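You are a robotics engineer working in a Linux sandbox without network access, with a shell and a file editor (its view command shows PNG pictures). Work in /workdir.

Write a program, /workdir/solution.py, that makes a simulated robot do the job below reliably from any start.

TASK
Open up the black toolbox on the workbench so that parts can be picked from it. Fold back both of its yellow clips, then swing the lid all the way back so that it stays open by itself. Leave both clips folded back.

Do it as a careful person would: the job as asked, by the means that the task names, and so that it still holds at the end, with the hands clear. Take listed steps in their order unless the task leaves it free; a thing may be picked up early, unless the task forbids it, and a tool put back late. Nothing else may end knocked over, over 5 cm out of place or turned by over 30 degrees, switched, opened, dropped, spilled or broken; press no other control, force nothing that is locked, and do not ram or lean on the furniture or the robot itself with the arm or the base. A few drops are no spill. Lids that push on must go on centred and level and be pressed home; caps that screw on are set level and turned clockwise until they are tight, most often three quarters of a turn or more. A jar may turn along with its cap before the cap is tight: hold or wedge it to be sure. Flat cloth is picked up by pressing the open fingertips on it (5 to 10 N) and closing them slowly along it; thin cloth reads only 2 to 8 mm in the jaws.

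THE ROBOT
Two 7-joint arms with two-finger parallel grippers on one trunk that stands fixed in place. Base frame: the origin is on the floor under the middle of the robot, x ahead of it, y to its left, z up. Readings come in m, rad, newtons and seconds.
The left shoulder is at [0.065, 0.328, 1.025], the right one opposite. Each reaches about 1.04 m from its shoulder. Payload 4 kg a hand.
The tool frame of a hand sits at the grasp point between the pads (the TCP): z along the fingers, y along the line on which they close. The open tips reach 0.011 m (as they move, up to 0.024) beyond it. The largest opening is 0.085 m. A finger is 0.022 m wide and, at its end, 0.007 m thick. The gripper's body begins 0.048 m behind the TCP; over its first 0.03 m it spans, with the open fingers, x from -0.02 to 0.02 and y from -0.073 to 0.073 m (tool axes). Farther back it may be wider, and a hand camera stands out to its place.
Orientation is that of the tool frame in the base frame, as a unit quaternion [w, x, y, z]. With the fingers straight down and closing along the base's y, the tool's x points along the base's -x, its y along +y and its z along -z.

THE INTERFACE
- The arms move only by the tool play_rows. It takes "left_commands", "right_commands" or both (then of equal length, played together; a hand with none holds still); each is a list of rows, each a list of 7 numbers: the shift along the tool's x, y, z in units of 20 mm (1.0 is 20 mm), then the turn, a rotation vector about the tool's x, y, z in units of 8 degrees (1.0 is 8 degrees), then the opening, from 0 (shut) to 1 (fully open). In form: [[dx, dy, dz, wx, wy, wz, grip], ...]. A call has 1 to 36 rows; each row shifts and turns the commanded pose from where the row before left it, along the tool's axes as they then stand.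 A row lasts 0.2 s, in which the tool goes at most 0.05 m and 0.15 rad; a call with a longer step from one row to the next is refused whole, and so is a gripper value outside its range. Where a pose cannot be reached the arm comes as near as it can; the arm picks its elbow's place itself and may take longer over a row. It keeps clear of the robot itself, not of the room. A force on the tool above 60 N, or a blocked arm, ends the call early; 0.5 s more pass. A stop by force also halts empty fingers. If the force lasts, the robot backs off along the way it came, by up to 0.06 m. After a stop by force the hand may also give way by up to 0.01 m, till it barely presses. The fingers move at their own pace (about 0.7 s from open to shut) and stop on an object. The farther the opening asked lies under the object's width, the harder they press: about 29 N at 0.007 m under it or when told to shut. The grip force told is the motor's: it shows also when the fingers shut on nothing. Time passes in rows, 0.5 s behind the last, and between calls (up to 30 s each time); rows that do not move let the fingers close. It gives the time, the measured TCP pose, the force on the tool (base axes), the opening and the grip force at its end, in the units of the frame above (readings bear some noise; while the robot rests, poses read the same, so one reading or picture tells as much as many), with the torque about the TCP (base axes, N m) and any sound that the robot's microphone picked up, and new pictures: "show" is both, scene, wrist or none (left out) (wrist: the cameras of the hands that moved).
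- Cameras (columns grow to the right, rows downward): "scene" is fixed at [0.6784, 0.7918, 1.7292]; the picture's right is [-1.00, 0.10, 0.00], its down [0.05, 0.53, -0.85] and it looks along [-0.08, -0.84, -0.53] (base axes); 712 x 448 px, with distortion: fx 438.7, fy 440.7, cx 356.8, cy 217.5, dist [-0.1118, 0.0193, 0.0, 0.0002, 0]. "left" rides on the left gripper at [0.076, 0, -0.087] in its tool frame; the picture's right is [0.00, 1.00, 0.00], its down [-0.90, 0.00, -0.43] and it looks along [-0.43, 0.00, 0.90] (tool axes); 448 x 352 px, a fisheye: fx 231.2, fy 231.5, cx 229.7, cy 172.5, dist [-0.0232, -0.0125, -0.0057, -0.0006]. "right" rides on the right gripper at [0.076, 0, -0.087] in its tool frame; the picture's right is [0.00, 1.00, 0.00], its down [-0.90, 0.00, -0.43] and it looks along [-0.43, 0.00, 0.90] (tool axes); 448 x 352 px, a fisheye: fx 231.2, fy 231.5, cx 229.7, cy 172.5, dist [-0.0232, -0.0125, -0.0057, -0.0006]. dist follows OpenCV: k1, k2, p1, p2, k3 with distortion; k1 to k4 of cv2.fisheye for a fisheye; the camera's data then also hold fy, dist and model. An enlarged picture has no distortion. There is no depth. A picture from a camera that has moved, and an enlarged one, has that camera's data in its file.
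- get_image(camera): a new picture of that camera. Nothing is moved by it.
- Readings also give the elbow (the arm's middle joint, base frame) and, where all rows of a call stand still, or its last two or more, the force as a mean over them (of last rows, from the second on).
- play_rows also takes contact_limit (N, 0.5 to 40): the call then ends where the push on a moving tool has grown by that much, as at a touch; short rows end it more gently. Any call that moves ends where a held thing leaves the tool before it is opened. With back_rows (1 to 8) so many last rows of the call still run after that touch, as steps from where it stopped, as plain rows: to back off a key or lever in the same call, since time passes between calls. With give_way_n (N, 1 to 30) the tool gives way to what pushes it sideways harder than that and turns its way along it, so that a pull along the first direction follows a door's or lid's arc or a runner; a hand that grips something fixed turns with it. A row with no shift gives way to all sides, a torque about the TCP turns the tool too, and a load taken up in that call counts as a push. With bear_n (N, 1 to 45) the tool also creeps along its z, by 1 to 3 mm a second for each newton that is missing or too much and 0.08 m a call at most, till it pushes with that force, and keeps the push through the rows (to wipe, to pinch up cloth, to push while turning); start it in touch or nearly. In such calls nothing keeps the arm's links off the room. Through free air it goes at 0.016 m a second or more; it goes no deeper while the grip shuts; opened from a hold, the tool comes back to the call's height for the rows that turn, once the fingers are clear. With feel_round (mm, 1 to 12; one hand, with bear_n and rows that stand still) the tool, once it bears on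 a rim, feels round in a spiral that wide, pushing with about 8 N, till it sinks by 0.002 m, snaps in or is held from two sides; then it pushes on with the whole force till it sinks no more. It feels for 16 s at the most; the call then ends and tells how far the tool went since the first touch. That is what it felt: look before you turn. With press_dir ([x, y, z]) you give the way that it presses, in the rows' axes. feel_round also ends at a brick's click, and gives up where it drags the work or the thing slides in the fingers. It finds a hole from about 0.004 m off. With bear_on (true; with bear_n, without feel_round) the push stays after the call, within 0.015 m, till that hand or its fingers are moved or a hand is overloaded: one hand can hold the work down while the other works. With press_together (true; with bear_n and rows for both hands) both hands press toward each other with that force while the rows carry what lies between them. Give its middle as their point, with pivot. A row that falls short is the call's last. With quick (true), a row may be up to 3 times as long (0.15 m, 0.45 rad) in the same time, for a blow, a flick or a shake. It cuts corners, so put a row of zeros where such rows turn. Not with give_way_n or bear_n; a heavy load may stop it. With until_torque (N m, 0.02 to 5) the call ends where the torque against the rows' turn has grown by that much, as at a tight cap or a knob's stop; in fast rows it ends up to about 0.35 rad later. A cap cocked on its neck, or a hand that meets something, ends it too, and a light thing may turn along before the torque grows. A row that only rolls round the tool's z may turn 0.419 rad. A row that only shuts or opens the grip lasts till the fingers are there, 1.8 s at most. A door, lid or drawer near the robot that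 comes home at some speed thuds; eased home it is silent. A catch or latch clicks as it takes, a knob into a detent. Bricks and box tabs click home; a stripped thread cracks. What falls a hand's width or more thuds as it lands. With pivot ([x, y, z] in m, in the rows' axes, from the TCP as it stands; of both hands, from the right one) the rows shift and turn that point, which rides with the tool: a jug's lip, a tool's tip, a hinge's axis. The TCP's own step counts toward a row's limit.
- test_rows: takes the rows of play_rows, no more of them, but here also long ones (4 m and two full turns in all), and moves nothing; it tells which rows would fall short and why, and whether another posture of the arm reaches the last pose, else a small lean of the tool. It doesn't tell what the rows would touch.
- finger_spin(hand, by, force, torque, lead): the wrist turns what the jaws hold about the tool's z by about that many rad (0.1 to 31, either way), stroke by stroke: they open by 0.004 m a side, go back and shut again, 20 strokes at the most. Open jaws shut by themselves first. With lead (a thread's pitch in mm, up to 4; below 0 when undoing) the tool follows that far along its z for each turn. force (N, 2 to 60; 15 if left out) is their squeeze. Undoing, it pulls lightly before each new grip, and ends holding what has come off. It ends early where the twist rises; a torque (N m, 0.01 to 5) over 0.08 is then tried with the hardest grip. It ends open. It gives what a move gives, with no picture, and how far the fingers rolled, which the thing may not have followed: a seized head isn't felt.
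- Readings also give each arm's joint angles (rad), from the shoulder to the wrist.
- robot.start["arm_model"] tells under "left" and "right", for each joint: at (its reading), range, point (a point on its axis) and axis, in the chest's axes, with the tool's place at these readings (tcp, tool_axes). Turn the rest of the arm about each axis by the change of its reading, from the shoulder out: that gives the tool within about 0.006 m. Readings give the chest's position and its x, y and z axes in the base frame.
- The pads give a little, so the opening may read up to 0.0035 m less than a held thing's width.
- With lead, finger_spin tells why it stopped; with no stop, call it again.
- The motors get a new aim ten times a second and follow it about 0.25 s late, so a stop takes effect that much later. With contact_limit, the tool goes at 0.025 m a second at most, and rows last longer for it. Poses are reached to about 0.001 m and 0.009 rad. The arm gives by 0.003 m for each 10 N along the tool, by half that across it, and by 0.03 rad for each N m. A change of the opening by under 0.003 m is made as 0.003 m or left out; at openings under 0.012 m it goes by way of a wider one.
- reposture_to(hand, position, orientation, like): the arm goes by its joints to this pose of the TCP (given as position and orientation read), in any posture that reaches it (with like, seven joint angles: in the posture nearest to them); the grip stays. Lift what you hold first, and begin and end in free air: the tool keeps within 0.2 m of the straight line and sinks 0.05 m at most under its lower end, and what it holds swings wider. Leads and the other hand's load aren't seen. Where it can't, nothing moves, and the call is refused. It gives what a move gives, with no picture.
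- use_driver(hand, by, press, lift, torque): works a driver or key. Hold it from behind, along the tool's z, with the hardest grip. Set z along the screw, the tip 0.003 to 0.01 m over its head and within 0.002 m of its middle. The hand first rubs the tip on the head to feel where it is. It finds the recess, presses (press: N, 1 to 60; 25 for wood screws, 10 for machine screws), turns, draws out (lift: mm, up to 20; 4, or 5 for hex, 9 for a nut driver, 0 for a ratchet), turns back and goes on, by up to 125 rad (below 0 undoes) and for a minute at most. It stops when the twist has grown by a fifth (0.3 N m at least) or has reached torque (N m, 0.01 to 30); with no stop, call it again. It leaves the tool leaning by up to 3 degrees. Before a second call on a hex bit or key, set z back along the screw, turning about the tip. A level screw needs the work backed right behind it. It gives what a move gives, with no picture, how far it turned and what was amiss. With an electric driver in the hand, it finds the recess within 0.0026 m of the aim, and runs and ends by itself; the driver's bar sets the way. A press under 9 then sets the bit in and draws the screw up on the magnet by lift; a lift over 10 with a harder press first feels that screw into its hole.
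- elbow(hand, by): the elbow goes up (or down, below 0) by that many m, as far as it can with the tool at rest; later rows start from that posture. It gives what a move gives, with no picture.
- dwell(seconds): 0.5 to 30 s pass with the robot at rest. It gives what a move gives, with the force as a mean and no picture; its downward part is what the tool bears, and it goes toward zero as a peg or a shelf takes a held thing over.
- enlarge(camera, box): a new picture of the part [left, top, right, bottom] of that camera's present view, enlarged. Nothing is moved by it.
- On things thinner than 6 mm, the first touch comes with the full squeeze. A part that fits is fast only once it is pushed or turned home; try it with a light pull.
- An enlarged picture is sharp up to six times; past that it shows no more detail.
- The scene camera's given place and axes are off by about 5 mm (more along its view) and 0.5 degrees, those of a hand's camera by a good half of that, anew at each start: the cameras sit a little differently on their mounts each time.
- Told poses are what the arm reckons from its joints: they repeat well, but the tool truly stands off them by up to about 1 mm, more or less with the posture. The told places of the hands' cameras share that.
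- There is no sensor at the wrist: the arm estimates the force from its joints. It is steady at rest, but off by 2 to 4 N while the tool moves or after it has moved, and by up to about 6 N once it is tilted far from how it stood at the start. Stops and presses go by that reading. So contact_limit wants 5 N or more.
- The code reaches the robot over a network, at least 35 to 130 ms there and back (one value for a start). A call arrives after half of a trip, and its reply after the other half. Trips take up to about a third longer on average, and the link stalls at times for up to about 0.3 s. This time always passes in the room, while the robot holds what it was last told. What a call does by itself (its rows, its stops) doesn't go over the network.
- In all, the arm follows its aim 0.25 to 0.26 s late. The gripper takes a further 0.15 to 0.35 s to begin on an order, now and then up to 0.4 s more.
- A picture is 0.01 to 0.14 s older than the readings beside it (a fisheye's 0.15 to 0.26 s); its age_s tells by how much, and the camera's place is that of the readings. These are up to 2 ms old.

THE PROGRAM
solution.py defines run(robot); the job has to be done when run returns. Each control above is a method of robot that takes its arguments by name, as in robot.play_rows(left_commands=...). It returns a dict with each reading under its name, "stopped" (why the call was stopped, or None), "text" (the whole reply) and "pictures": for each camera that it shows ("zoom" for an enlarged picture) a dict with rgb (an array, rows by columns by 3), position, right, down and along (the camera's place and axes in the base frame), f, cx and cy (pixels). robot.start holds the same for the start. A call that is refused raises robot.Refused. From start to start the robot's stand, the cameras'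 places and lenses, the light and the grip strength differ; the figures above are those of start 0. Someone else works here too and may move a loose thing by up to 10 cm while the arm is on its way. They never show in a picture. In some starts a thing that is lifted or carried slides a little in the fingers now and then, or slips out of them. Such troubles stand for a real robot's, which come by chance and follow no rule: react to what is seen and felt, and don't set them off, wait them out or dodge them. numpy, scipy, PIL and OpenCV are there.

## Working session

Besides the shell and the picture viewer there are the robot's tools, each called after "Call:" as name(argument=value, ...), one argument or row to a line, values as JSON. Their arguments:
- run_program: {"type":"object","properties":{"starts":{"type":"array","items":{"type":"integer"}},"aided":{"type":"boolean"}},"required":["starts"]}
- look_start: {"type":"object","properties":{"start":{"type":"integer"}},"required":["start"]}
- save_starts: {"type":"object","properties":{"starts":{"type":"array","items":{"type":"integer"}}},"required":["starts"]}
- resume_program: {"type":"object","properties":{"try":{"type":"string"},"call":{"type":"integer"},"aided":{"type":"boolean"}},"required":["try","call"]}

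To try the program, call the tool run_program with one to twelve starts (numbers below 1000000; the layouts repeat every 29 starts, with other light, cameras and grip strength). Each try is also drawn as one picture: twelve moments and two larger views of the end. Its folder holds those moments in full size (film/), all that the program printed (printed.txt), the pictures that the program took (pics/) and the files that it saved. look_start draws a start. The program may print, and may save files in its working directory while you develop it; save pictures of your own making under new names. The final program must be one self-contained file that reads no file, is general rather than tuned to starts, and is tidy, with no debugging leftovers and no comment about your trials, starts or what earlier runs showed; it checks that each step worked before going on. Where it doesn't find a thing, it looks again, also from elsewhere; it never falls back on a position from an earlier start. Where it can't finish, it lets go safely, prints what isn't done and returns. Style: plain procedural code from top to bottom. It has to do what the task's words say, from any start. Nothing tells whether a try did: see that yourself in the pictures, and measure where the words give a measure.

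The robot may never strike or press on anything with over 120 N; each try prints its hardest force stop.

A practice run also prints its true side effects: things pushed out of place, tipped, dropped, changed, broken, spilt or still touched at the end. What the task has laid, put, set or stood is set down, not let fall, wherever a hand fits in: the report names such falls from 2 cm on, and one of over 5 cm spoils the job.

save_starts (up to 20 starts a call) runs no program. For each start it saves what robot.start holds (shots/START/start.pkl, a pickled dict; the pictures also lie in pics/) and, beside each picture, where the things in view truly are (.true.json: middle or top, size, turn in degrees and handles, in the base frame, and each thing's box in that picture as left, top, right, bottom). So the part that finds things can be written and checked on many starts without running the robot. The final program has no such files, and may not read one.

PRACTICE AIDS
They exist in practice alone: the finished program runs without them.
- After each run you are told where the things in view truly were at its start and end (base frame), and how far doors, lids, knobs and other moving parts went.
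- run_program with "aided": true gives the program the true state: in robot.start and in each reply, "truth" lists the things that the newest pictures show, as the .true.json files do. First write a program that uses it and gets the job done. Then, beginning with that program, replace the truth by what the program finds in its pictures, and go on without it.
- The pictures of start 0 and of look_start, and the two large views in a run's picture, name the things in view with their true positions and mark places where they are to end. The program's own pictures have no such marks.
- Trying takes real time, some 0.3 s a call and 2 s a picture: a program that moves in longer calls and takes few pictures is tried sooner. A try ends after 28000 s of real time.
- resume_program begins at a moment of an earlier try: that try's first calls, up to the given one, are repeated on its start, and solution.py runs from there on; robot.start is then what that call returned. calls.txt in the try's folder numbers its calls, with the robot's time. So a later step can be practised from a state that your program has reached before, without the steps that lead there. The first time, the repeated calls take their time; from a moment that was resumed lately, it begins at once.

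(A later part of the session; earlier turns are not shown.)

View /tmp/o.png

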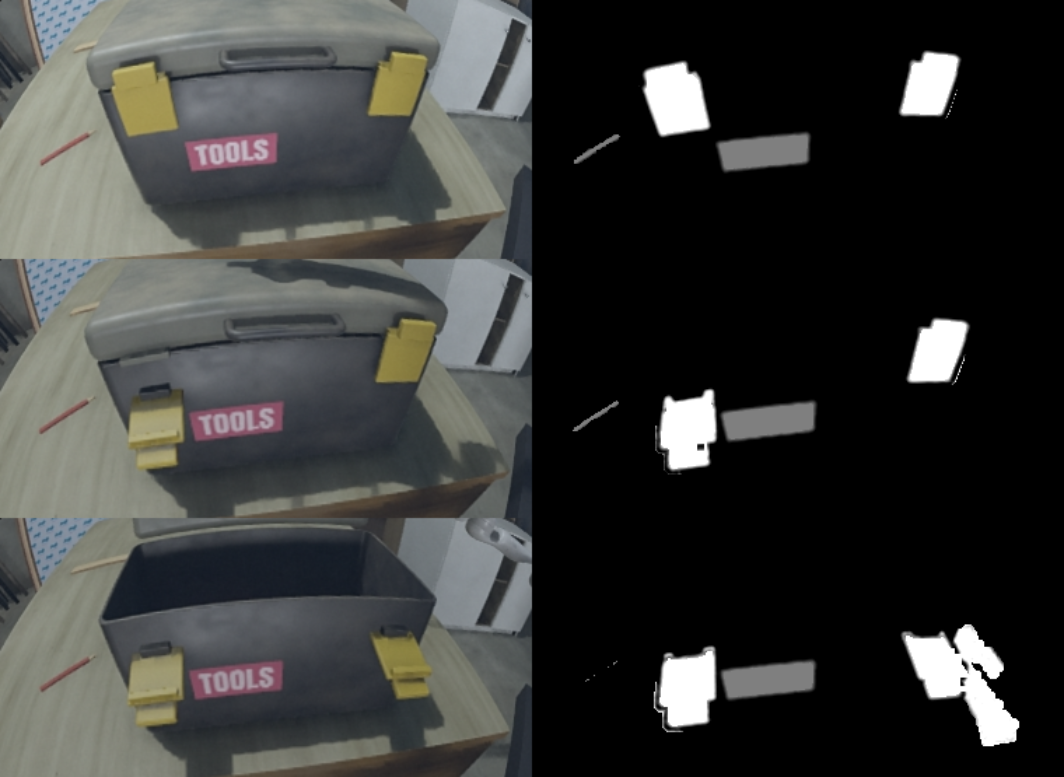

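```bash
cd /workdir && cat dev/main.py
```

```text
"""Open the toolbox: fold back both yellow clips, then swing the lid back to its stop.

The box is light, so the right hand holds it down while the left hand folds the clips. The left
hand then raises the lid by its handle; the right hand takes it by its side and eases it back.

Box frame: the origin lies midway between the clips' hinges, x runs along the front toward the
left clip, y points out of the front, z up. A "box" is the array [x, y, z, yaw, left, right]: that
frame in the base frame, and how far each clip is folded. Lengths are in m, angles in degrees.
"""
import itertools

import cv2
import numpy as np
from scipy import ndimage
from scipy.spatial.transform import Rotation

# The toolbox. A clip's parts (plate, tab, hook) are given from its hinge, as opposite corners.
CLIP_X = (0.16, -0.16)
CLIP_NAMES = ("left clip", "right clip")
CLIP_PARTS = (((-0.035, 0.007, -0.005), (0.035, 0.013, 0.072)),
              ((-0.025, 0.013, 0.071), (0.025, 0.021, 0.097)),
              ((-0.030, -0.003, 0.064), (0.030, 0.007, 0.072)))
CLIP_KNUCKLE = ((-0.021, -0.006, -0.006), (0.021, 0.006, 0.006))
CLIP_MIDDLE = np.array([0.0, 0.010, 0.045])
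TAB_GRIP = np.array([0.0, 0.017, 0.089])
TAB_WIDTH = 0.050
CLIP_STOP = 100.0
LABEL = ((-0.005, -0.008, -0.110), (0.125, -0.008, -0.050))
LID_HINGE = np.array([0.0, -0.283, 0.051])
LID_MIDDLE = np.array([0.0, -0.142, 0.082])
LID_HALF = np.array([0.230, 0.139, 0.029])
LID_ROUNDING = 0.014
LID_STOP = 105.0
HANDLE = np.array([0.0, 0.026, 0.082])
HANDLE_WIDTH = 0.012

# The robot. Its postures keep the elbows up and out, and the joints far from their limits.
SHOULDER = {"left": np.array([0.065, 0.328, 1.025]), "right": np.array([0.065, -0.328, 1.025])}
POSTURE = {"left": [-1.3, 1.1, -1.7, 1.8, 0.0, 0.5, 1.1],
           "right": [-1.0, 0.9, -1.4, 1.8, 0.0, 0.5, 0.8]}
WRIST_TO_TCP = 0.31
EASY_REACH = (0.32, 0.67)
FINGERTIP_ROW = 0.12
TIP_BELOW_TCP = 0.022
FULL_OPENING = 0.085

HANDOVER_ANGLE = 25.0
LID_GRIP_RADIUS = 0.19
LID_PLAY = 0.004
CLIP_SEEN_FOLDED = 75.0
LID_SEEN_OPEN = 100.0
HOLDING_FORCES = (25.0, 18.0)
TRIES = 5


class StepFailed(Exception):
    """A step did not work; the text says what was seen or felt."""


# ---------------------------------------------------------------- poses

def turn(axis, angle):
    return Rotation.from_euler(axis, angle, degrees=True).as_matrix()


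def leaning(tilt, heading=-90.0):
    """Tool axes with the fingers `tilt` off straight down, toward `heading`, the camera on top."""
    return turn("z", heading) @ turn("y", 180.0 - tilt) @ turn("z", 180.0)


def to_base(box, points):
    return box[:3] + np.asarray(points) @ turn("z", box[3]).T


def to_box(box, point):
    return turn("z", box[3]).T @ (point - box[:3])


def same_place(box, other):
    return np.linalg.norm(box[:2] - other[:2]) < 0.015 and abs(box[3] - other[3]) < 3.0


def on_clip(side, angle, points):
    return np.array([CLIP_X[side], 0.0, 0.0]) + np.asarray(points) @ turn("x", -angle).T


def on_lid(angle, points):
    return LID_HINGE + (np.asarray(points) - LID_HINGE) @ turn("x", angle).T


def box_pose(box, point, axes, back=0.0):
    """The base-frame pose of a tool that stands `back` short of a point of the box frame."""
    return to_base(box, point - back * axes[:, 2]), turn("z", box[3]) @ axes


def clip_view_pose(box):
    """Low in front of the box, where the clips' angles show best; higher if the arm needs room."""
    poses = [box_pose(box, np.array([0.06, out, up]), leaning(tilt, -98.0))
             for out, up, tilt in ((0.28, 0.15, 60.0), (0.26, 0.19, 55.0), (0.24, 0.22, 50.0))]
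    return easiest("left", poses, lambda pose: [pose])


def park_pose(box, back=0.0):
    return box_pose(box, np.array([-0.35, -0.18, 0.30]), leaning(55.0, 0.0), back)


def press_pose(box, x, above):
    height = LID_MIDDLE[2] + LID_HALF[2] + TIP_BELOW_TCP + above
    return box_pose(box, np.array([x, LID_MIDDLE[1], height]), leaning(45.0, -15.0))


def tab_pose(box, side, angle, tilt, back=0.0):
    """The tab's edges between the pads, which let it swivel while the tool keeps its tilt."""
    return box_pose(box, on_clip(side, angle, TAB_GRIP), leaning(tilt), 0.014 + back)


def handle_pose(box, angle, tilt, back=0.0):
    axes = turn("x", angle) @ leaning(tilt) @ turn("z", 90.0)
    return box_pose(box, on_lid(angle, HANDLE), axes, 0.004 + back)


def lid_side_pose(box, angle, back=0.0):
    """The lid's right side between the pads, across its thickness."""
    point = np.array([0.020 - LID_HALF[0], LID_HINGE[1] + LID_GRIP_RADIUS, LID_MIDDLE[2]])
    axes = turn("x", angle) @ leaning(90.0, 15.0) @ turn("z", -90.0)
    return box_pose(box, on_lid(angle, point), axes, back)


def easiest(hand, options, poses_for):
    """The first option whose poses keep the wrist in easy reach, or else the one nearest to that."""
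    def strain(option):
        reach = [np.linalg.norm(position - WRIST_TO_TCP * axes[:, 2] - SHOULDER[hand])
                 for position, axes in poses_for(option)]
        return max(0.0, EASY_REACH[0] - min(reach), max(reach) - EASY_REACH[1])
    return min(options, key=strain)


def steps_between(start, end, step):
    return np.linspace(start, end, int(np.ceil(abs(end - start) / step)) + 1)[1:]


# ---------------------------------------------------------------- seeing

def lens(picture):
    """The camera's axes (as rows), its matrix, its distortion and whether it is a fisheye."""
    axes = np.array([picture["right"], picture["down"], picture["along"]], float)
    matrix = np.array([[picture["f"], 0.0, picture["cx"]],
                       [0.0, picture.get("fy", picture["f"]), picture["cy"]],
                       [0.0, 0.0, 1.0]])
    distortion = np.array(picture.get("dist", np.zeros(5)), float)
    return axes, matrix, distortion, picture.get("model") == "fisheye"


def project(picture, points):
    axes, matrix, distortion, fisheye = lens(picture)
    local = (points - picture["position"]) @ axes.T
    local[:, 2] = np.maximum(local[:, 2], 0.01)
    projection = cv2.fisheye.projectPoints if fisheye else cv2.projectPoints
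    pixels = projection(local[None], np.zeros(3), np.zeros(3), matrix, distortion)[0]
    return pixels.reshape(-1, 2) - 0.5


def rays_through(picture, pixels):
    axes, matrix, distortion, fisheye = lens(picture)
    undistort = cv2.fisheye.undistortPoints if fisheye else cv2.undistortPoints
    flat = undistort(np.array(pixels, float)[:, None] + 0.5, matrix, distortion).reshape(-1, 2)
    return np.column_stack([flat, np.ones(len(flat))]) @ axes


def free_view(picture):
    """True where the picture shows the room: inside the lens's circle and above the fingers."""
    rows, columns = np.indices(picture["rgb"].shape[:2])
    if picture.get("model") != "fisheye":
        return rows >= 0
    right, down = (columns - picture["cx"]) / picture["f"], (rows - picture["cy"]) / picture["f"]
    return (down < FINGERTIP_ROW) & (np.hypot(right, down) < 0.95)


def coverage(tint, body):
    """The share of each pixel that a patch covers, judged along its rim by the tint's strength."""
    window = np.ones((5, 5), np.uint8)
    peak = cv2.dilate(tint * body, window)
    floor = np.clip(cv2.erode(tint, window), 0.0, 0.3 * peak)
    rim = np.clip((tint - floor) / np.maximum(peak - floor, 1.0) * 1.4 - 0.2, 0.0, 1.0) * (peak > 0)
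    return np.maximum(rim, cv2.erode(np.uint8(body), window))


def find_colours(picture):
    """Two layers, whatever the light's colour: the clips' yellow and the label's pink.

    Glare pales the yellow, so pale patches count too where they join onto a strong one.
    """
    seen = free_view(picture)
    rgb = cv2.GaussianBlur(picture["rgb"].astype(np.float32), (0, 0), 0.6) + 4.0
    rgb /= np.median((rgb / rgb.mean(axis=2, keepdims=True))[seen], axis=0)
    red, green, blue = rgb.transpose(2, 0, 1)
    yellow = np.minimum(red, green) - blue
    strong = (yellow > np.maximum(0.25 * red, 18.0)) & (np.abs(red - green) < 0.55 * yellow)
    pale = (yellow > np.maximum(0.115 * red, 8.0)) & (np.abs(red - green) < 0.14 * red)
    clips = ndimage.binary_propagation(strong, mask=strong | ndimage.binary_opening(pale))
    pink = (red - green) * (blue > 0.95 * green)
    label = ndimage.binary_fill_holes(ndimage.binary_closing(pink > np.maximum(0.18 * red, 12.0), iterations=2))
    return np.dstack([coverage(yellow, clips), coverage(pink, label)]) * seen[..., None]


def outlines(picture, box):
    """The corners in the picture and the colour of the label and each part of a clip, far ones first."""
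    def corners(part):
        return np.array(list(itertools.product(*zip(*part))))

    camera = to_box(box, picture["position"])
    parts = [(corners(LABEL), (0, 255))]
    for side in (0, 1):
        parts += [(on_clip(side, box[4 + side], corners(part)), (255, 0)) for part in CLIP_PARTS]
        if box[4 + side] > np.degrees(np.arctan2(camera[1], camera[2])):
            parts.append((on_clip(side, 0.0, corners(CLIP_KNUCKLE)), (0, 0)))
    return [(project(picture, to_base(box, points)), colour) for points, colour in parts]


def fit_box(picture, colours, box, free):
    """Adjust the `free` entries of `box` till its clips and its label cover their colours.

    Gives the box and the overlap (0 to 1) of these as drawn and as seen.
    """
    near = np.zeros(colours.shape[:2], np.uint8)
    for outline, _ in outlines(picture, box):
        cv2.fillConvexPoly(near, cv2.convexHull(np.int32(outline)), 1)
    near = cv2.dilate(near, np.ones((31, 31), np.uint8)) & free_view(picture)
    if not near.any():
        return box, 0.0
    left, top, width, height = cv2.boundingRect(near)
    near = near[top:top + height, left:left + width, None]
    target = colours[top:top + height, left:left + width] * near

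    def drawn(candidate):
        fine = np.zeros((4 * height, 4 * width, 2), np.uint8)
        for outline, colour in outlines(picture, candidate):
            corners = np.int32(16 * (4 * (outline - (left, top)) + 1.5))
            cv2.fillConvexPoly(fine, cv2.convexHull(corners), colour, cv2.LINE_8, 4)
        return cv2.resize(fine, (width, height), interpolation=cv2.INTER_AREA) / 255.0 * near

    def misfit(candidate, blur):
        return cv2.GaussianBlur(drawn(candidate) - target, (0, 0), blur).ravel()

    nudges = np.diag([0.001, 0.001, 0.001, 0.4, 1.5, 1.5])[list(free)]
    for blur in (5, 5, 5, 3, 3, 2, 2, 1, 1, 1):
        slopes = np.array([misfit(box + nudge, blur) - misfit(box - nudge, blur) for nudge in nudges]) / 2
        damping = 0.003 * np.eye(len(nudges))
        step = np.linalg.solve(slopes @ slopes.T + damping, -slopes @ misfit(box, blur))
        box = box + step / max(1.0, np.abs(step).max() / 10.0) @ nudges
    model = drawn(box)
    box[4:] = np.clip(box[4:], 0.0, CLIP_STOP)
    return box, np.minimum(model, target).sum() / max(np.maximum(model, target).sum(), 1.0)


def guess_boxes(picture, yellow, angles):
    """Rough boxes, likeliest first, from pairs of yellow blobs taken as clips at these angles."""
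    _, _, stats, middles = cv2.connectedComponentsWithStats(np.uint8(yellow > 0.5))
    areas = stats[:, cv2.CC_STAT_AREA]
    blobs = [blob for blob in np.argsort(-areas) if blob > 0 and areas[blob] >= 12][:5]
    clips = np.array([on_clip(side, angles[side], CLIP_MIDDLE) for side in (0, 1)])
    span = (clips[0] - clips[1])[:2]
    guesses = []
    for pair in itertools.permutations(blobs, 2):
        rays = rays_through(picture, middles[list(pair)])
        if rays[:, 2].max() > -0.1:
            continue
        drop = 0.5
        for _ in range(6):
            points = picture["position"] + rays * ((clips[:, 2] - drop) / rays[:, 2])[:, None]
            line = (points[0] - points[1])[:2]
            drop *= np.linalg.norm(span) / np.linalg.norm(line)
        yaw = np.degrees(np.arctan2(line[1], line[0]) - np.arctan2(span[1], span[0]))
        box = np.r_[points[0] - turn("z", yaw) @ clips[0], yaw, angles]
        distance = np.linalg.norm(points - picture["position"], axis=1)
        sizes = areas[list(pair)] * (distance / picture["f"]) ** 2
        facing = to_box(box, SHOULDER["left"])[1] > 0.25
        within_reach = np.linalg.norm(box[:3] - SHOULDER["left"]) < 1.0 and 0.6 < box[2] < 1.3
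        if facing and within_reach and 0.0002 < sizes.min() and sizes.max() < 0.012:
            guesses.append((sizes.min(), box))
    return [box for _, box in sorted(guesses, key=lambda guess: -guess[0])]


def locate_box(picture, least_overlap):
    """The box that best explains the colours in a picture of both clips, or None."""
    colours = find_colours(picture)
    fits = [fit_box(picture, colours, guess, range(6))
            for angles in itertools.product((0.0, 50.0, CLIP_STOP), repeat=2)
            for guess in guess_boxes(picture, colours[..., 0], angles)[:2]]
    box, overlap = max(fits, key=lambda fit: fit[1], default=(None, 0.0))
    locate_box.overlap = overlap
    return box if overlap > least_overlap else None


def lid_angle(picture, box):
    """The angle at which the lid's outline best follows the picture's edges, or None."""
    rgb = cv2.GaussianBlur(picture["rgb"].astype(np.float32), (0, 0), 1.2)
    rightward = cv2.Sobel(rgb, cv2.CV_32F, 1, 0) / 8.0
    downward = cv2.Sobel(rgb, cv2.CV_32F, 0, 1) / 8.0
    seen = free_view(picture)
    ticks = np.array([tick for tick in itertools.product(np.linspace(-1, 1, 9), repeat=3)
                      if np.sum(np.abs(tick) == 1) >= 2])
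    round_off = np.array([way for way in itertools.product((-1, 0, 1), repeat=3) if any(way)])
    round_off = LID_ROUNDING * round_off / np.linalg.norm(round_off, axis=1, keepdims=True)
    surface = (LID_MIDDLE + (ticks * (LID_HALF - LID_ROUNDING))[:, None] + round_off).reshape(-1, 3)
    shifts = np.array(list(itertools.product(range(-6, 7, 2), repeat=2)))

    def agreement(angle):
        hull = cv2.convexHull(np.float32(project(picture, to_base(box, on_lid(angle, surface)))))[:, 0]
        corners = np.vstack([hull, hull[:1]])
        lengths = np.r_[0.0, np.cumsum(np.linalg.norm(np.diff(corners, axis=0), axis=1))]
        marks = np.linspace(0.0, lengths[-1], 300)
        outline = np.column_stack([np.interp(marks, lengths, column) for column in corners.T])
        way = np.gradient(outline, marks, axis=0)
        pixels = np.int32(np.round(outline)) + shifts[:, None]
        x, y = np.clip(pixels, 0, np.array(seen.shape[::-1]) - 1).transpose(2, 0, 1)
        inside = seen[y, x] & (x == pixels[..., 0]) & (y == pixels[..., 1])
        across = np.sum((rightward[y, x] * way[:, 1:] - downward[y, x] * way[:, :1]) ** 2, axis=2)
        along = np.sum((rightward[y, x] * way[:, :1] + downward[y, x] * way[:, 1:]) ** 2, axis=2)
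        return np.mean(inside * (across - 3 * along) / (across + 3 * along + 8.0), axis=1).max()

    angles = np.arange(0.0, LID_STOP + 1.0)
    scores = np.array([agreement(angle) for angle in angles])
    lid_angle.scores = scores
    return angles[scores.argmax()] if scores.max() > 0.25 else None


# ---------------------------------------------------------------- moving

def pose_in(reply, hand):
    w, x, y, z = reply[hand + "_orientation"]
    return np.array(reply[hand + "_position"]), Rotation.from_quat([x, y, z, w]).as_matrix()


def pose_now(robot, hand):
    return pose_in(robot.dwell(seconds=0.5), hand)


def has_arrived(reply, hand, pose, slack):
    position, axes = pose_in(reply, hand)
    twist = Rotation.from_matrix(axes.T @ pose[1]).magnitude()
    return np.linalg.norm(position - pose[0]) < slack and twist < 12.0 * slack


def play(robot, hand, poses, grip, **limits):
    """Go through the poses, with at least one row for each. Gives the last reply."""
    position, axes = pose_now(robot, hand)
    rows = []
    for goal, goal_axes in poses:
        twist = Rotation.from_matrix(axes.T @ goal_axes).as_rotvec()
        count = int(max(np.linalg.norm(goal - position) / 0.025, np.linalg.norm(twist) / 0.1)) + 1
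        for _ in range(count):
            shift = axes.T @ (goal - position) / count
            rows.append(np.r_[shift / 0.02, np.degrees(twist / count) / 8.0, grip].tolist())
            axes = axes @ Rotation.from_rotvec(twist / count).as_matrix()
        position = goal
    for first in range(0, len(rows), 36):
        reply = robot.play_rows(**{hand + "_commands": rows[first:first + 36]}, **limits)
        if reply["stopped"]:
            break
    return reply


def travel(robot, hand, pose, grip, slack=0.004):
    """Go to a pose through free air."""
    for _ in range(3):
        reply = play(robot, hand, [pose], grip)
        if reply["stopped"]:
            raise StepFailed(f"the {hand} hand was stopped on its way: {reply['stopped']}")
        if has_arrived(reply, hand, pose, slack):
            return
    raise StepFailed(f"the {hand} hand can't reach its place")


def retrace(robot, hand, arc, grip):
    """Go back along an arc to its start, from wherever on it the hand stands."""
    here = pose_now(robot, hand)[0]
    reached = np.argmin([np.linalg.norm(position - here) for position, _ in arc])
    play(robot, hand, arc[reached::-1], grip)


def set_grip(robot, hand, grip):
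    return robot.play_rows(**{hand + "_commands": [[0, 0, 0, 0, 0, 0, grip]]})


def check_hold(reply, hand, width, what):
    found = reply[hand + "_gripper_width"]
    if abs(found - width) > 0.006:
        raise StepFailed(f"the {hand} hand doesn't hold {what}: its jaws read {found:.3f} m")


def grasp(robot, hand, pose, opening, width, what):
    """Feel the way in to a pose and shut the fingers on a thing of this width."""
    if play(robot, hand, [pose], opening, contact_limit=10)["stopped"]:
        raise StepFailed(f"the {hand} hand touched something short of {what}")
    set_grip(robot, hand, 0.0)
    check_hold(robot.dwell(seconds=0.5), hand, width, what)


def let_go(robot, hand):
    """Open the fingers unless they are shut on nothing, and draw the hand straight back."""
    grip = 1.0 if robot.dwell(seconds=0.5)[hand + "_gripper_width"] > 0.004 else 0.0
    if grip:
        set_grip(robot, hand, grip)
    robot.play_rows(**{hand + "_commands": [[0, 0, -0.5, 0, 0, 0, grip]] * 7})


def take_picture(robot, camera):
    robot.dwell(seconds=0.5)
    return robot.get_image(camera=camera)["pictures"][camera]


def ready_pose(hand, tilt=55.0, heading=-30.0):
    """A pose high in front of the shoulder; the right hand's mirrors the left's."""
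    return SHOULDER[hand] + (0.42, 0.0, 0.30), leaning(tilt, heading if hand == "left" else -heading)


# ---------------------------------------------------------------- the steps

def get_ready(robot):
    """Raise both hands and bring the arms into their working postures, cameras on top."""
    for hand in ("left", "right"):
        position, axes = pose_now(robot, hand)
        goal, goal_axes = ready_pose(hand)
        travel(robot, hand, (position + (0.0, 0.0, 0.08), axes), 1.0, slack=0.03)
        x, y, z, w = Rotation.from_matrix(goal_axes).as_quat()
        robot.reposture_to(hand=hand, position=goal.tolist(), orientation=[w, x, y, z], like=POSTURE[hand])


def hints(robot, box):
    """Places to look: where the box just was, then what the scene camera and the left hand see."""
    yield box
    yield locate_box(take_picture(robot, "scene"), 0.4)
    for heading in (-45.0, -10.0, -80.0, 25.0):
        travel(robot, "left", ready_pose("left", 70.0, heading), 1.0, slack=0.05)
        yield locate_box(take_picture(robot, "left"), 0.4)


def find_box(robot, box=None):
    """Measure the box and its clips with the left hand's camera, from in front."""
    for hint in hints(robot, box):
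        for _ in range(3):
            if hint is None:
                break
            travel(robot, "left", clip_view_pose(hint), 1.0, slack=0.03)
            found = locate_box(take_picture(robot, "left"), 0.65)
            if found is not None and same_place(found, hint):
                return found
            hint = found
    raise StepFailed("the toolbox's two clips are not to be seen")


def hold_down(robot, box, wanted_x):
    """Keep the right hand's fingertips pressed on the shut lid, as near to `wanted_x` as they reach."""
    x = easiest("right", np.linspace(wanted_x, -0.15, 9), lambda x: [press_pose(box, x, 0.0)])
    travel(robot, "right", press_pose(box, x, 0.03), 0.0, slack=0.015)
    if not same_place(find_box(robot, box), box):
        raise StepFailed("the toolbox has been moved")
    touch = play(robot, "right", [press_pose(box, x, -0.02)], 0.0, contact_limit=8)
    if not touch["stopped"]:
        raise StepFailed("the right hand doesn't meet the lid")
    down = pose_in(touch, "right")[1].T @ (0.0, 0.0, -1.0)
    for force in HOLDING_FORCES:
        reply = robot.play_rows(right_commands=[[0] * 7] * 12, bear_n=force, bear_on=True, press_dir=down.tolist())
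        if not reply["stopped"] and reply["right_contact_force"][2] > 0.6 * force:
            return
    raise StepFailed("the right hand doesn't bear on the lid")


def turn_clip(robot, box, side):
    """Take a clip by its tab, pull it off the lid and fold it down till its stop is felt."""
    start, what = box[4 + side], "the tab of the " + CLIP_NAMES[side]
    tilt = easiest("left", (42.0, 37.0, 48.0, 32.0, 54.0, 60.0), lambda tilt: [
        tab_pose(box, side, start, tilt), tab_pose(box, side, CLIP_STOP, tilt, 0.07)])
    travel(robot, "left", tab_pose(box, side, start, tilt, 0.08), 1.0)
    picture = take_picture(robot, "left")
    seen, overlap = fit_box(picture, find_colours(picture), box, (0, 1))
    if overlap < 0.55 or not same_place(seen, box):
        raise StepFailed(f"the {CLIP_NAMES[side]} is not where it was")
    grasp(robot, "left", tab_pose(seen, side, start, tilt), 1.0, TAB_WIDTH, what)
    near_stop = max(start + 1.0, CLIP_STOP - 12.0)
    pull = [tab_pose(seen, side, angle, tilt) for angle in steps_between(start, near_stop, 3.0)]
    reply = play(robot, "left", pull, 0.0)
    check_hold(reply, "left", TAB_WIDTH, what)
    if reply["stopped"]:
        raise StepFailed(f"the {CLIP_NAMES[side]} doesn't come: {reply['stopped']}")
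    home = [tab_pose(seen, side, angle, tilt) for angle in steps_between(near_stop, CLIP_STOP + 12.0, 3.0)]
    check_hold(play(robot, "left", home, 0.0, contact_limit=12), "left", TAB_WIDTH, what)


def fold_clip(robot, box, side):
    """Fold one clip back, and see that it is. Gives the box as it then stands."""
    for _ in range(TRIES):
        try:
            hold_down(robot, box, 0.6 * CLIP_X[side])
            turn_clip(robot, box, side)
            turned = True
        except StepFailed as trouble:
            print("Looking again, since", trouble)
            turned = False
        let_go(robot, "left")
        let_go(robot, "right")
        box = find_box(robot, box)
        if turned and box[4 + side] > CLIP_SEEN_FOLDED:
            return box
    raise StepFailed(f"the {CLIP_NAMES[side]} stands at {box[4 + side]:.0f} degrees")


def take_lid_side(robot, box, angle):
    travel(robot, "right", lid_side_pose(box, angle, 0.08), 1.0)
    grasp(robot, "right", lid_side_pose(box, angle), 1.0, 2 * LID_HALF[2], "the lid's side")


def raise_and_hand_over(robot, box):
    """The left hand raises the shut lid by its handle, and the right takes it by its side."""
    tilt = easiest("left", (70.0, 76.0, 64.0, 82.0, 58.0), lambda tilt: [
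        handle_pose(box, 0.0, tilt, 0.05), handle_pose(box, HANDOVER_ANGLE, tilt)])
    arc = [handle_pose(box, angle, tilt) for angle in np.linspace(0.0, HANDOVER_ANGLE, 16)]
    hold_down(robot, box, -0.09)
    travel(robot, "left", handle_pose(box, 0.0, tilt, 0.05), 0.6)
    grasp(robot, "left", arc[0], 0.6, HANDLE_WIDTH, "the handle")
    let_go(robot, "right")
    travel(robot, "right", park_pose(box), 1.0, slack=0.03)
    reply = play(robot, "left", arc[1:], 0.0)
    check_hold(reply, "left", HANDLE_WIDTH, "the handle")
    try:
        if not has_arrived(reply, "left", arc[-1], 0.008):
            raise StepFailed("the lid doesn't come up")
        take_lid_side(robot, box, HANDOVER_ANGLE)
    except StepFailed:
        let_go(robot, "right")
        retrace(robot, "left", arc, 0.0)
        raise
    let_go(robot, "left")
    travel(robot, "left", clip_view_pose(box), 1.0, slack=0.03)


def swing_back(robot, box, start):
    """The right hand swings the lid to its stop, loose between the pads so as not to drag the box."""
    opening = (2 * LID_HALF[2] + 2 * LID_PLAY) / FULL_OPENING
    near_stop = max(start + 1.0, LID_STOP - 9.0)
    end = LID_STOP + np.degrees(LID_PLAY / LID_GRIP_RADIUS)
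    swing = [lid_side_pose(box, angle) for angle in steps_between(start, near_stop, 3.2)]
    set_grip(robot, "right", opening)
    if not has_arrived(play(robot, "right", swing, opening), "right", swing[-1], 0.01):
        retrace(robot, "right", [lid_side_pose(box, angle) for angle in np.arange(12.0, near_stop, 3.0)], opening)
        raise StepFailed("the lid doesn't swing back")
    play(robot, "right", [lid_side_pose(box, angle) for angle in steps_between(near_stop, end, 1.0)], opening)


def see_lid(robot, box):
    """Measure the lid's angle from its side, with the right hand's camera."""
    for back in (0.0, 0.05, 0.10):
        travel(robot, "right", park_pose(box, back), 1.0, slack=0.03)
        angle = lid_angle(take_picture(robot, "right"), box)
        if angle is not None:
            return angle
    raise StepFailed("the lid is not to be made out")


def open_lid(robot, box):
    """Swing the lid back, and see that it stays there by itself. Gives the box as it then stands."""
    angle = 0.0
    for _ in range(TRIES):
        try:
            if angle < HANDOVER_ANGLE:
                raise_and_hand_over(robot, box)
                angle = HANDOVER_ANGLE
            else:
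                take_lid_side(robot, box, angle)
            swing_back(robot, box, angle)
        except StepFailed as trouble:
            print("Looking again, since", trouble)
            let_go(robot, "left")
        let_go(robot, "right")
        box = find_box(robot, box)
        angle = see_lid(robot, box)
        if angle > LID_SEEN_OPEN:
            return box
    raise StepFailed(f"the lid stands at {angle:.0f} degrees")


def run(robot):
    to_do = ["fold back the left clip", "fold back the right clip", "swing the lid back"]
    try:
        get_ready(robot)
        box = find_box(robot)
        for side in (0, 1):
            box = fold_clip(robot, box, side)
            to_do.pop(0)
        box = open_lid(robot, box)
        to_do = ["fold back the " + CLIP_NAMES[side] for side in (0, 1) if box[4 + side] <= CLIP_SEEN_FOLDED]
    except (StepFailed, robot.Refused) as trouble:
        print("Giving up, since", trouble)
        let_go(robot, "left")
        let_go(robot, "right")
    print("Not done: " + ", ".join(to_do) if to_do else "Both clips are folded back and the lid stands open.")
```

```bash
cd /workdir && cat dev/hook.py dev/tb.py dev/data.py dev/worst.py dev/ts.py dev/tl.py; ls runs | tail -40
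```

```text
import inspect, json
np.set_printoptions(suppress=True, precision=4, linewidth=200)
_run = run
_F = open("log.txt", "w")
_print = print


def print(*a):
    line = " ".join(str(x) for x in a)
    _F.write(line + "\n"); _F.flush()
    if not line.startswith(("#", "@")):
        _print(line)


_LOG = {"truth": None, "box": None, "n": 0}


def _truebox():
    t = _LOG["truth"]
    if not t:
        return None
    d = {x["name"]: x for x in t}
    if not all(k in d for k in ("near toolbox left clip", "near toolbox right clip")):
        return None
    a, b = d["near toolbox left clip"], d["near toolbox right clip"]
    l, r = np.array(a["pivot"]), np.array(b["pivot"])
    return np.r_[(l + r) / 2, np.degrees(np.arctan2(*(l - r)[1::-1])), a["now"], b["now"], d.get("near toolbox lid", {}).get("now", -1)]


class _Spy:
    def __init__(self, robot):
        self.robot = robot; self.start = robot.start; self.Refused = robot.Refused

    def __getattr__(self, name):
        def call(**kw):
            where = ">".join(f.function for f in inspect.stack()[1:4][::-1] if f.function not in ("play", "run", "_run"))
            _LOG["n"] += 1
            try:
                r = getattr(self.robot, name)(**kw)
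            except self.Refused as e:
                print("#", _LOG["n"], where, name, "REFUSED", e); raise
            if "truth" in r:
                _LOG["truth"] = r["truth"]
            if name in ("play_rows", "reposture_to"):
                h = kw.get("hand") or ("left" if "left_commands" in kw else "right")
                p, R = pose_in(r, h); F = np.array(r[h + "_contact_force"]); b = _LOG["box"]
                if b is not None:
                    p = to_box(b, p); F = turn("z", b[3]).T @ F
                extra = [l for l in r["text"].split("\n") if not l.startswith(("left_", "right_", "chest", "time_s", "left joints", "right joints"))]
                tb = _truebox()
                print("#", _LOG["n"], "%.0fs" % r["time_s"], where, h[0], len(kw.get(h + "_commands", [])), np.round(p, 3), "F", np.round(F), "w", r[h + "_gripper_width"], "q", np.round(r[h + "_joint angles"], 1),
                      "" if tb is None else tb[4:], " | ".join(extra)[:110])
            if name == "get_image":
                import pickle
                pickle.dump((r["pictures"][kw["camera"]], where, _truebox(), _LOG["box"]), open("img_%03d_%s.pkl" % (_LOG["n"], kw["camera"]), "wb"))
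            return r
        return call


def _wrap(name):
    f = globals()[name]
    def g(*a):
        out = f(*a)
        if inspect.stack()[1].function in ("locate_box", "<listcomp>"):
            return out
        tb = _truebox()
        if name == "locate_box":
            if out is not None:
                _LOG["box"] = out
            print("@ box", out, "%.2f" % g.overlap, "" if tb is None or out is None else "err %s" % np.round(np.r_[1000 * to_box(tb, out[:3]), (out - tb[:6])[3:]], 1))
        elif name == "fit_box":
            print("@ close", out[0][:2] - a[2][:2], "%.2f" % out[1], "" if tb is None else "err %s" % (out[0] - tb[:6])[:3])
        else:
            print("@", name, out, "" if tb is None else tb[6], "%.2f" % g.scores.max())
        return out
    globals()[name] = g


for _n in ("locate_box", "fit_box", "lid_angle"):
    _wrap(_n)


def run(robot):
    _run(_Spy(robot))
import sys; sys.path.insert(0,'/workdir/dev')
from data import *
import time
from multiprocessing import Pool
cv2.setNumThreads(1)
def one(d):
    f,p,tb,v=d; t=time.time()
    if v=='close': b,o=fit_box(p,find_colours(p),tb[:6]+[.003,-.002,0,0,0,0],(0,1))
    else: b=locate_box(p,0); o=locate_box.overlap
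    e=np.full(6,np.nan) if b is None else np.r_[1000*to_box(tb,b[:3]),b[3:]-tb[3:6]]
    return f,v,tb[4:],e,o,time.time()-t
if __name__=='__main__':
    vs=sys.argv[1].split(',')
    D=[d for pat in sys.argv[2:] for d in data(pat) if d[3] in vs]
    R=Pool().map(one,D); pickle.dump(R,open('/tmp/R.pkl','wb'))
    def state(a): return ''.join('c' if x<10 else 'F' if x>95 else 'm' for x in a[:2])
    for v in vs:
        for st in sorted({state(r[2]) for r in R if r[1]==v}):
            c=[r for r in R if r[1]==v and state(r[2])==st]; E=np.array([r[3] for r in c])
            print(v,st,len(c),'mean',np.nanmean(E,0),'max',np.nanmax(np.abs(E),0),'ov>%.2f'%min(r[4] for r in c))
import sys,pickle,glob
sys.path.insert(0,'/workdir/dev')
from main import *
from PIL import Image
np.set_printoptions(suppress=True,precision=1,linewidth=200)
def data(pattern='runs/011_*/img*left.pkl'):
    out=[]
    for f in sorted(glob.glob(pattern)):
        p,w,tb,eb=pickle.load(open(f,'rb'))
        if tb is None: continue
        c=to_box(tb,np.array(p['position']))
        v='close' if abs(c[0])>0.1 else 'front' if c[2]<0.3 else 'top' if c[2]>0.37 else 'mid'
        out.append((f,p,tb,v))
    return out
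import sys; sys.path.insert(0,'/workdir/dev')
from data import *
R=pickle.load(open('/tmp/R.pkl','rb')); vs=sys.argv[1].split(',')
R=sorted([r for r in R if r[1] in vs],key=lambda r:-np.nan_to_num(np.abs(r[3][4:]).max(),nan=999))[:int(sys.argv[2])]
ims=[]
for f,v,a,e,o,t in R:
    print(f,v,a,e,'%.2f'%o)
    p,w,tb,_=pickle.load(open(f,'rb')); c=find_colours(p); y=np.maximum(c[...,0],0.5*c[...,1])
    ims.append(np.hstack([p['rgb'][40:215,60:400],np.uint8(np.dstack([y]*3)*255)[40:215,60:400]]))
Image.fromarray(cv2.resize(np.vstack(ims),None,fx=1.5,fy=1.5)).save('/tmp/o.png')
import sys; sys.path.insert(0,'/workdir/dev')
from tv import *
np.set_printoptions(precision=0)
for s in map(int,sys.argv[1:]):
    d=pickle.load(open(f'/workdir/shots/{s}/start.pkl','rb')); p=d['pictures']['scene']
    tb=truebox(json.load(open(f'/workdir/shots/{s}/pics/000_scene.true.json'))['things'])
    t=time.time(); b=locate_box(p,0)
    print(s,None if b is None else np.r_[1000*(b-tb)[:3],(b-tb)[3:]],'%.2f %.1fs'%(locate_box.overlap,time.time()-t),end=' | ' if s%3<2 else '\n')
import sys,pickle,time,glob
sys.path.insert(0,'/workdir/dev')
from main import *
for f in sys.argv[1:]:
    p,where,tb,eb=pickle.load(open(f,'rb')); t=time.time()
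    a=lid_angle(p,eb); sc=lid_angle.scores; k=sc.argmax(); o=np.abs(np.arange(len(sc))-k)>6
    print(f[5:],None if tb is None else tb[6],a,'%.2f  next %.2f at %d  %.1fs'%(sc.max(),sc[o].max(),np.arange(len(sc))[o][sc[o].argmax()],time.time()-t))
004_start0
005_start0
006_start0
007_start0
008_start5
009_start0
009_start5
010_start3
010_start6
011_start1
011_start2
011_start3
011_start4
011_start6
011_start7
011_start8
011_start9
012_start10
012_start11
012_start3
012_start6
012_start8
012_start9
013_start9
014_start3
014_start6
014_start8
014_start9
015_start3
015_start6
015_start8
015_start9
016_start10
016_start11
016_start12
016_start13
016_start14
016_start15
016_start16
016_start3
```

```bash
cd /workdir && nproc && time python3 dev/tb.py front,mid,top,close 'runs/011_*/img*left.pkl' 'runs/015_*/img*left.pkl' 'runs/016_*/img*left.pkl'; python3 dev/worst.py front,mid,top 4
```

```text
2
front FF 54 mean [-0.5 -0.8 -2.   0.3 -4.5 -2.2] max [ 6.3  9.  10.1  2.5 14.3 10.6] ov>0.70
front Fc 34 mean [-0.3 -0.7 -3.2 -0.5 -2.4  1. ] max [ 5.6  5.8 10.7  1.4  6.9  2.1] ov>0.89
front Fm 8 mean [ 1.2 -0.3 -0.2 -0.1 -1.7 -0.6] max [4.5 5.1 5.4 1.3 6.1 3.7] ov>0.88
front cc 35 mean [-0.  -0.7 -3.2 -0.4  2.8  1.4] max [ 5.4  6.  10.5  1.2  4.   3.1] ov>0.92
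mid FF 38 mean [ 1.  -1.6 -1.   0.3 -3.1 -2.7] max [ 5.   5.9  8.4  0.8 12.5  4.4] ov>0.88
mid Fc 8 mean [ 1.4  0.1 -0.2 -0.4 -0.5  0.8] max [5.8 2.4 6.  0.7 3.3 1.3] ov>0.90
mid Fm 8 mean [ 1.4  0.7  0.4 -0.6 -0.4 -2.9] max [5.4 2.4 5.1 1.1 1.3 5.8] ov>0.89
mid cc 16 mean [ 1.1  0.5 -0.7  0.   1.2  1. ] max [4.9 3.5 5.9 0.2 2.2 1.7] ov>0.89
top FF 16 mean [ 1.2  0.   2.1  0.3 -0.5 -0.3] max [4.8 4.5 7.7 1.3 8.4 2.3] ov>0.85
top Fc 8 mean [ 2.1  0.9  1.5 -0.2  0.   0.5] max [5.7 4.  6.1 0.5 0.  1.2] ov>0.80
top Fm 8 mean [ 2.   1.5  0.1 -1.   0.  -6.2] max [5.8 3.8 6.3 1.3 0.  9.7] ov>0.82
top cc 8 mean [ 1.   0.6 -0.4  0.   0.9  0.5] max [4.7 3.5 5.9 0.2 1.9 1.3] ov>0.88
close Fc 20 mean [0.1 3.2 0.  0.  0.  0. ] max [ 5.  10.1  0.   0.   0.   0. ] ov>0.70
close Fm 8 mean [0.6 0.3 0.  0.  0.  0. ] max [3.6 4.5 0.  0.  0.  0. ] ov>0.84
close cc 20 mean [0.1 2.7 0.  0.  0.  0. ] max [5.  9.3 0.  0.  0.  0. ] ov>0.80
runs/015_start3/img_086_left.pkl front [100. 100.  -0.] [ -2.4  -3.7  -4.2   1.3 -14.3  -2. ] 0.88
runs/015_start3/img_092_left.pkl front [100. 100.  -0.] [ -1.7  -4.7  -4.6   0.6 -13.   -3.7] 0.88
runs/011_start3/img_201_left.pkl mid [100. 100.  -0.] [ -3.   -5.9  -8.4   0.8 -12.5  -3.5] 0.88
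runs/015_start3/img_082_left.pkl front [100. 100.  -0.] [ -1.9  -3.1  -3.7   1.5 -12.4  -1.7] 0.87
real	4m30.303s
user	8m51.580s
sys	0m0.578s
```

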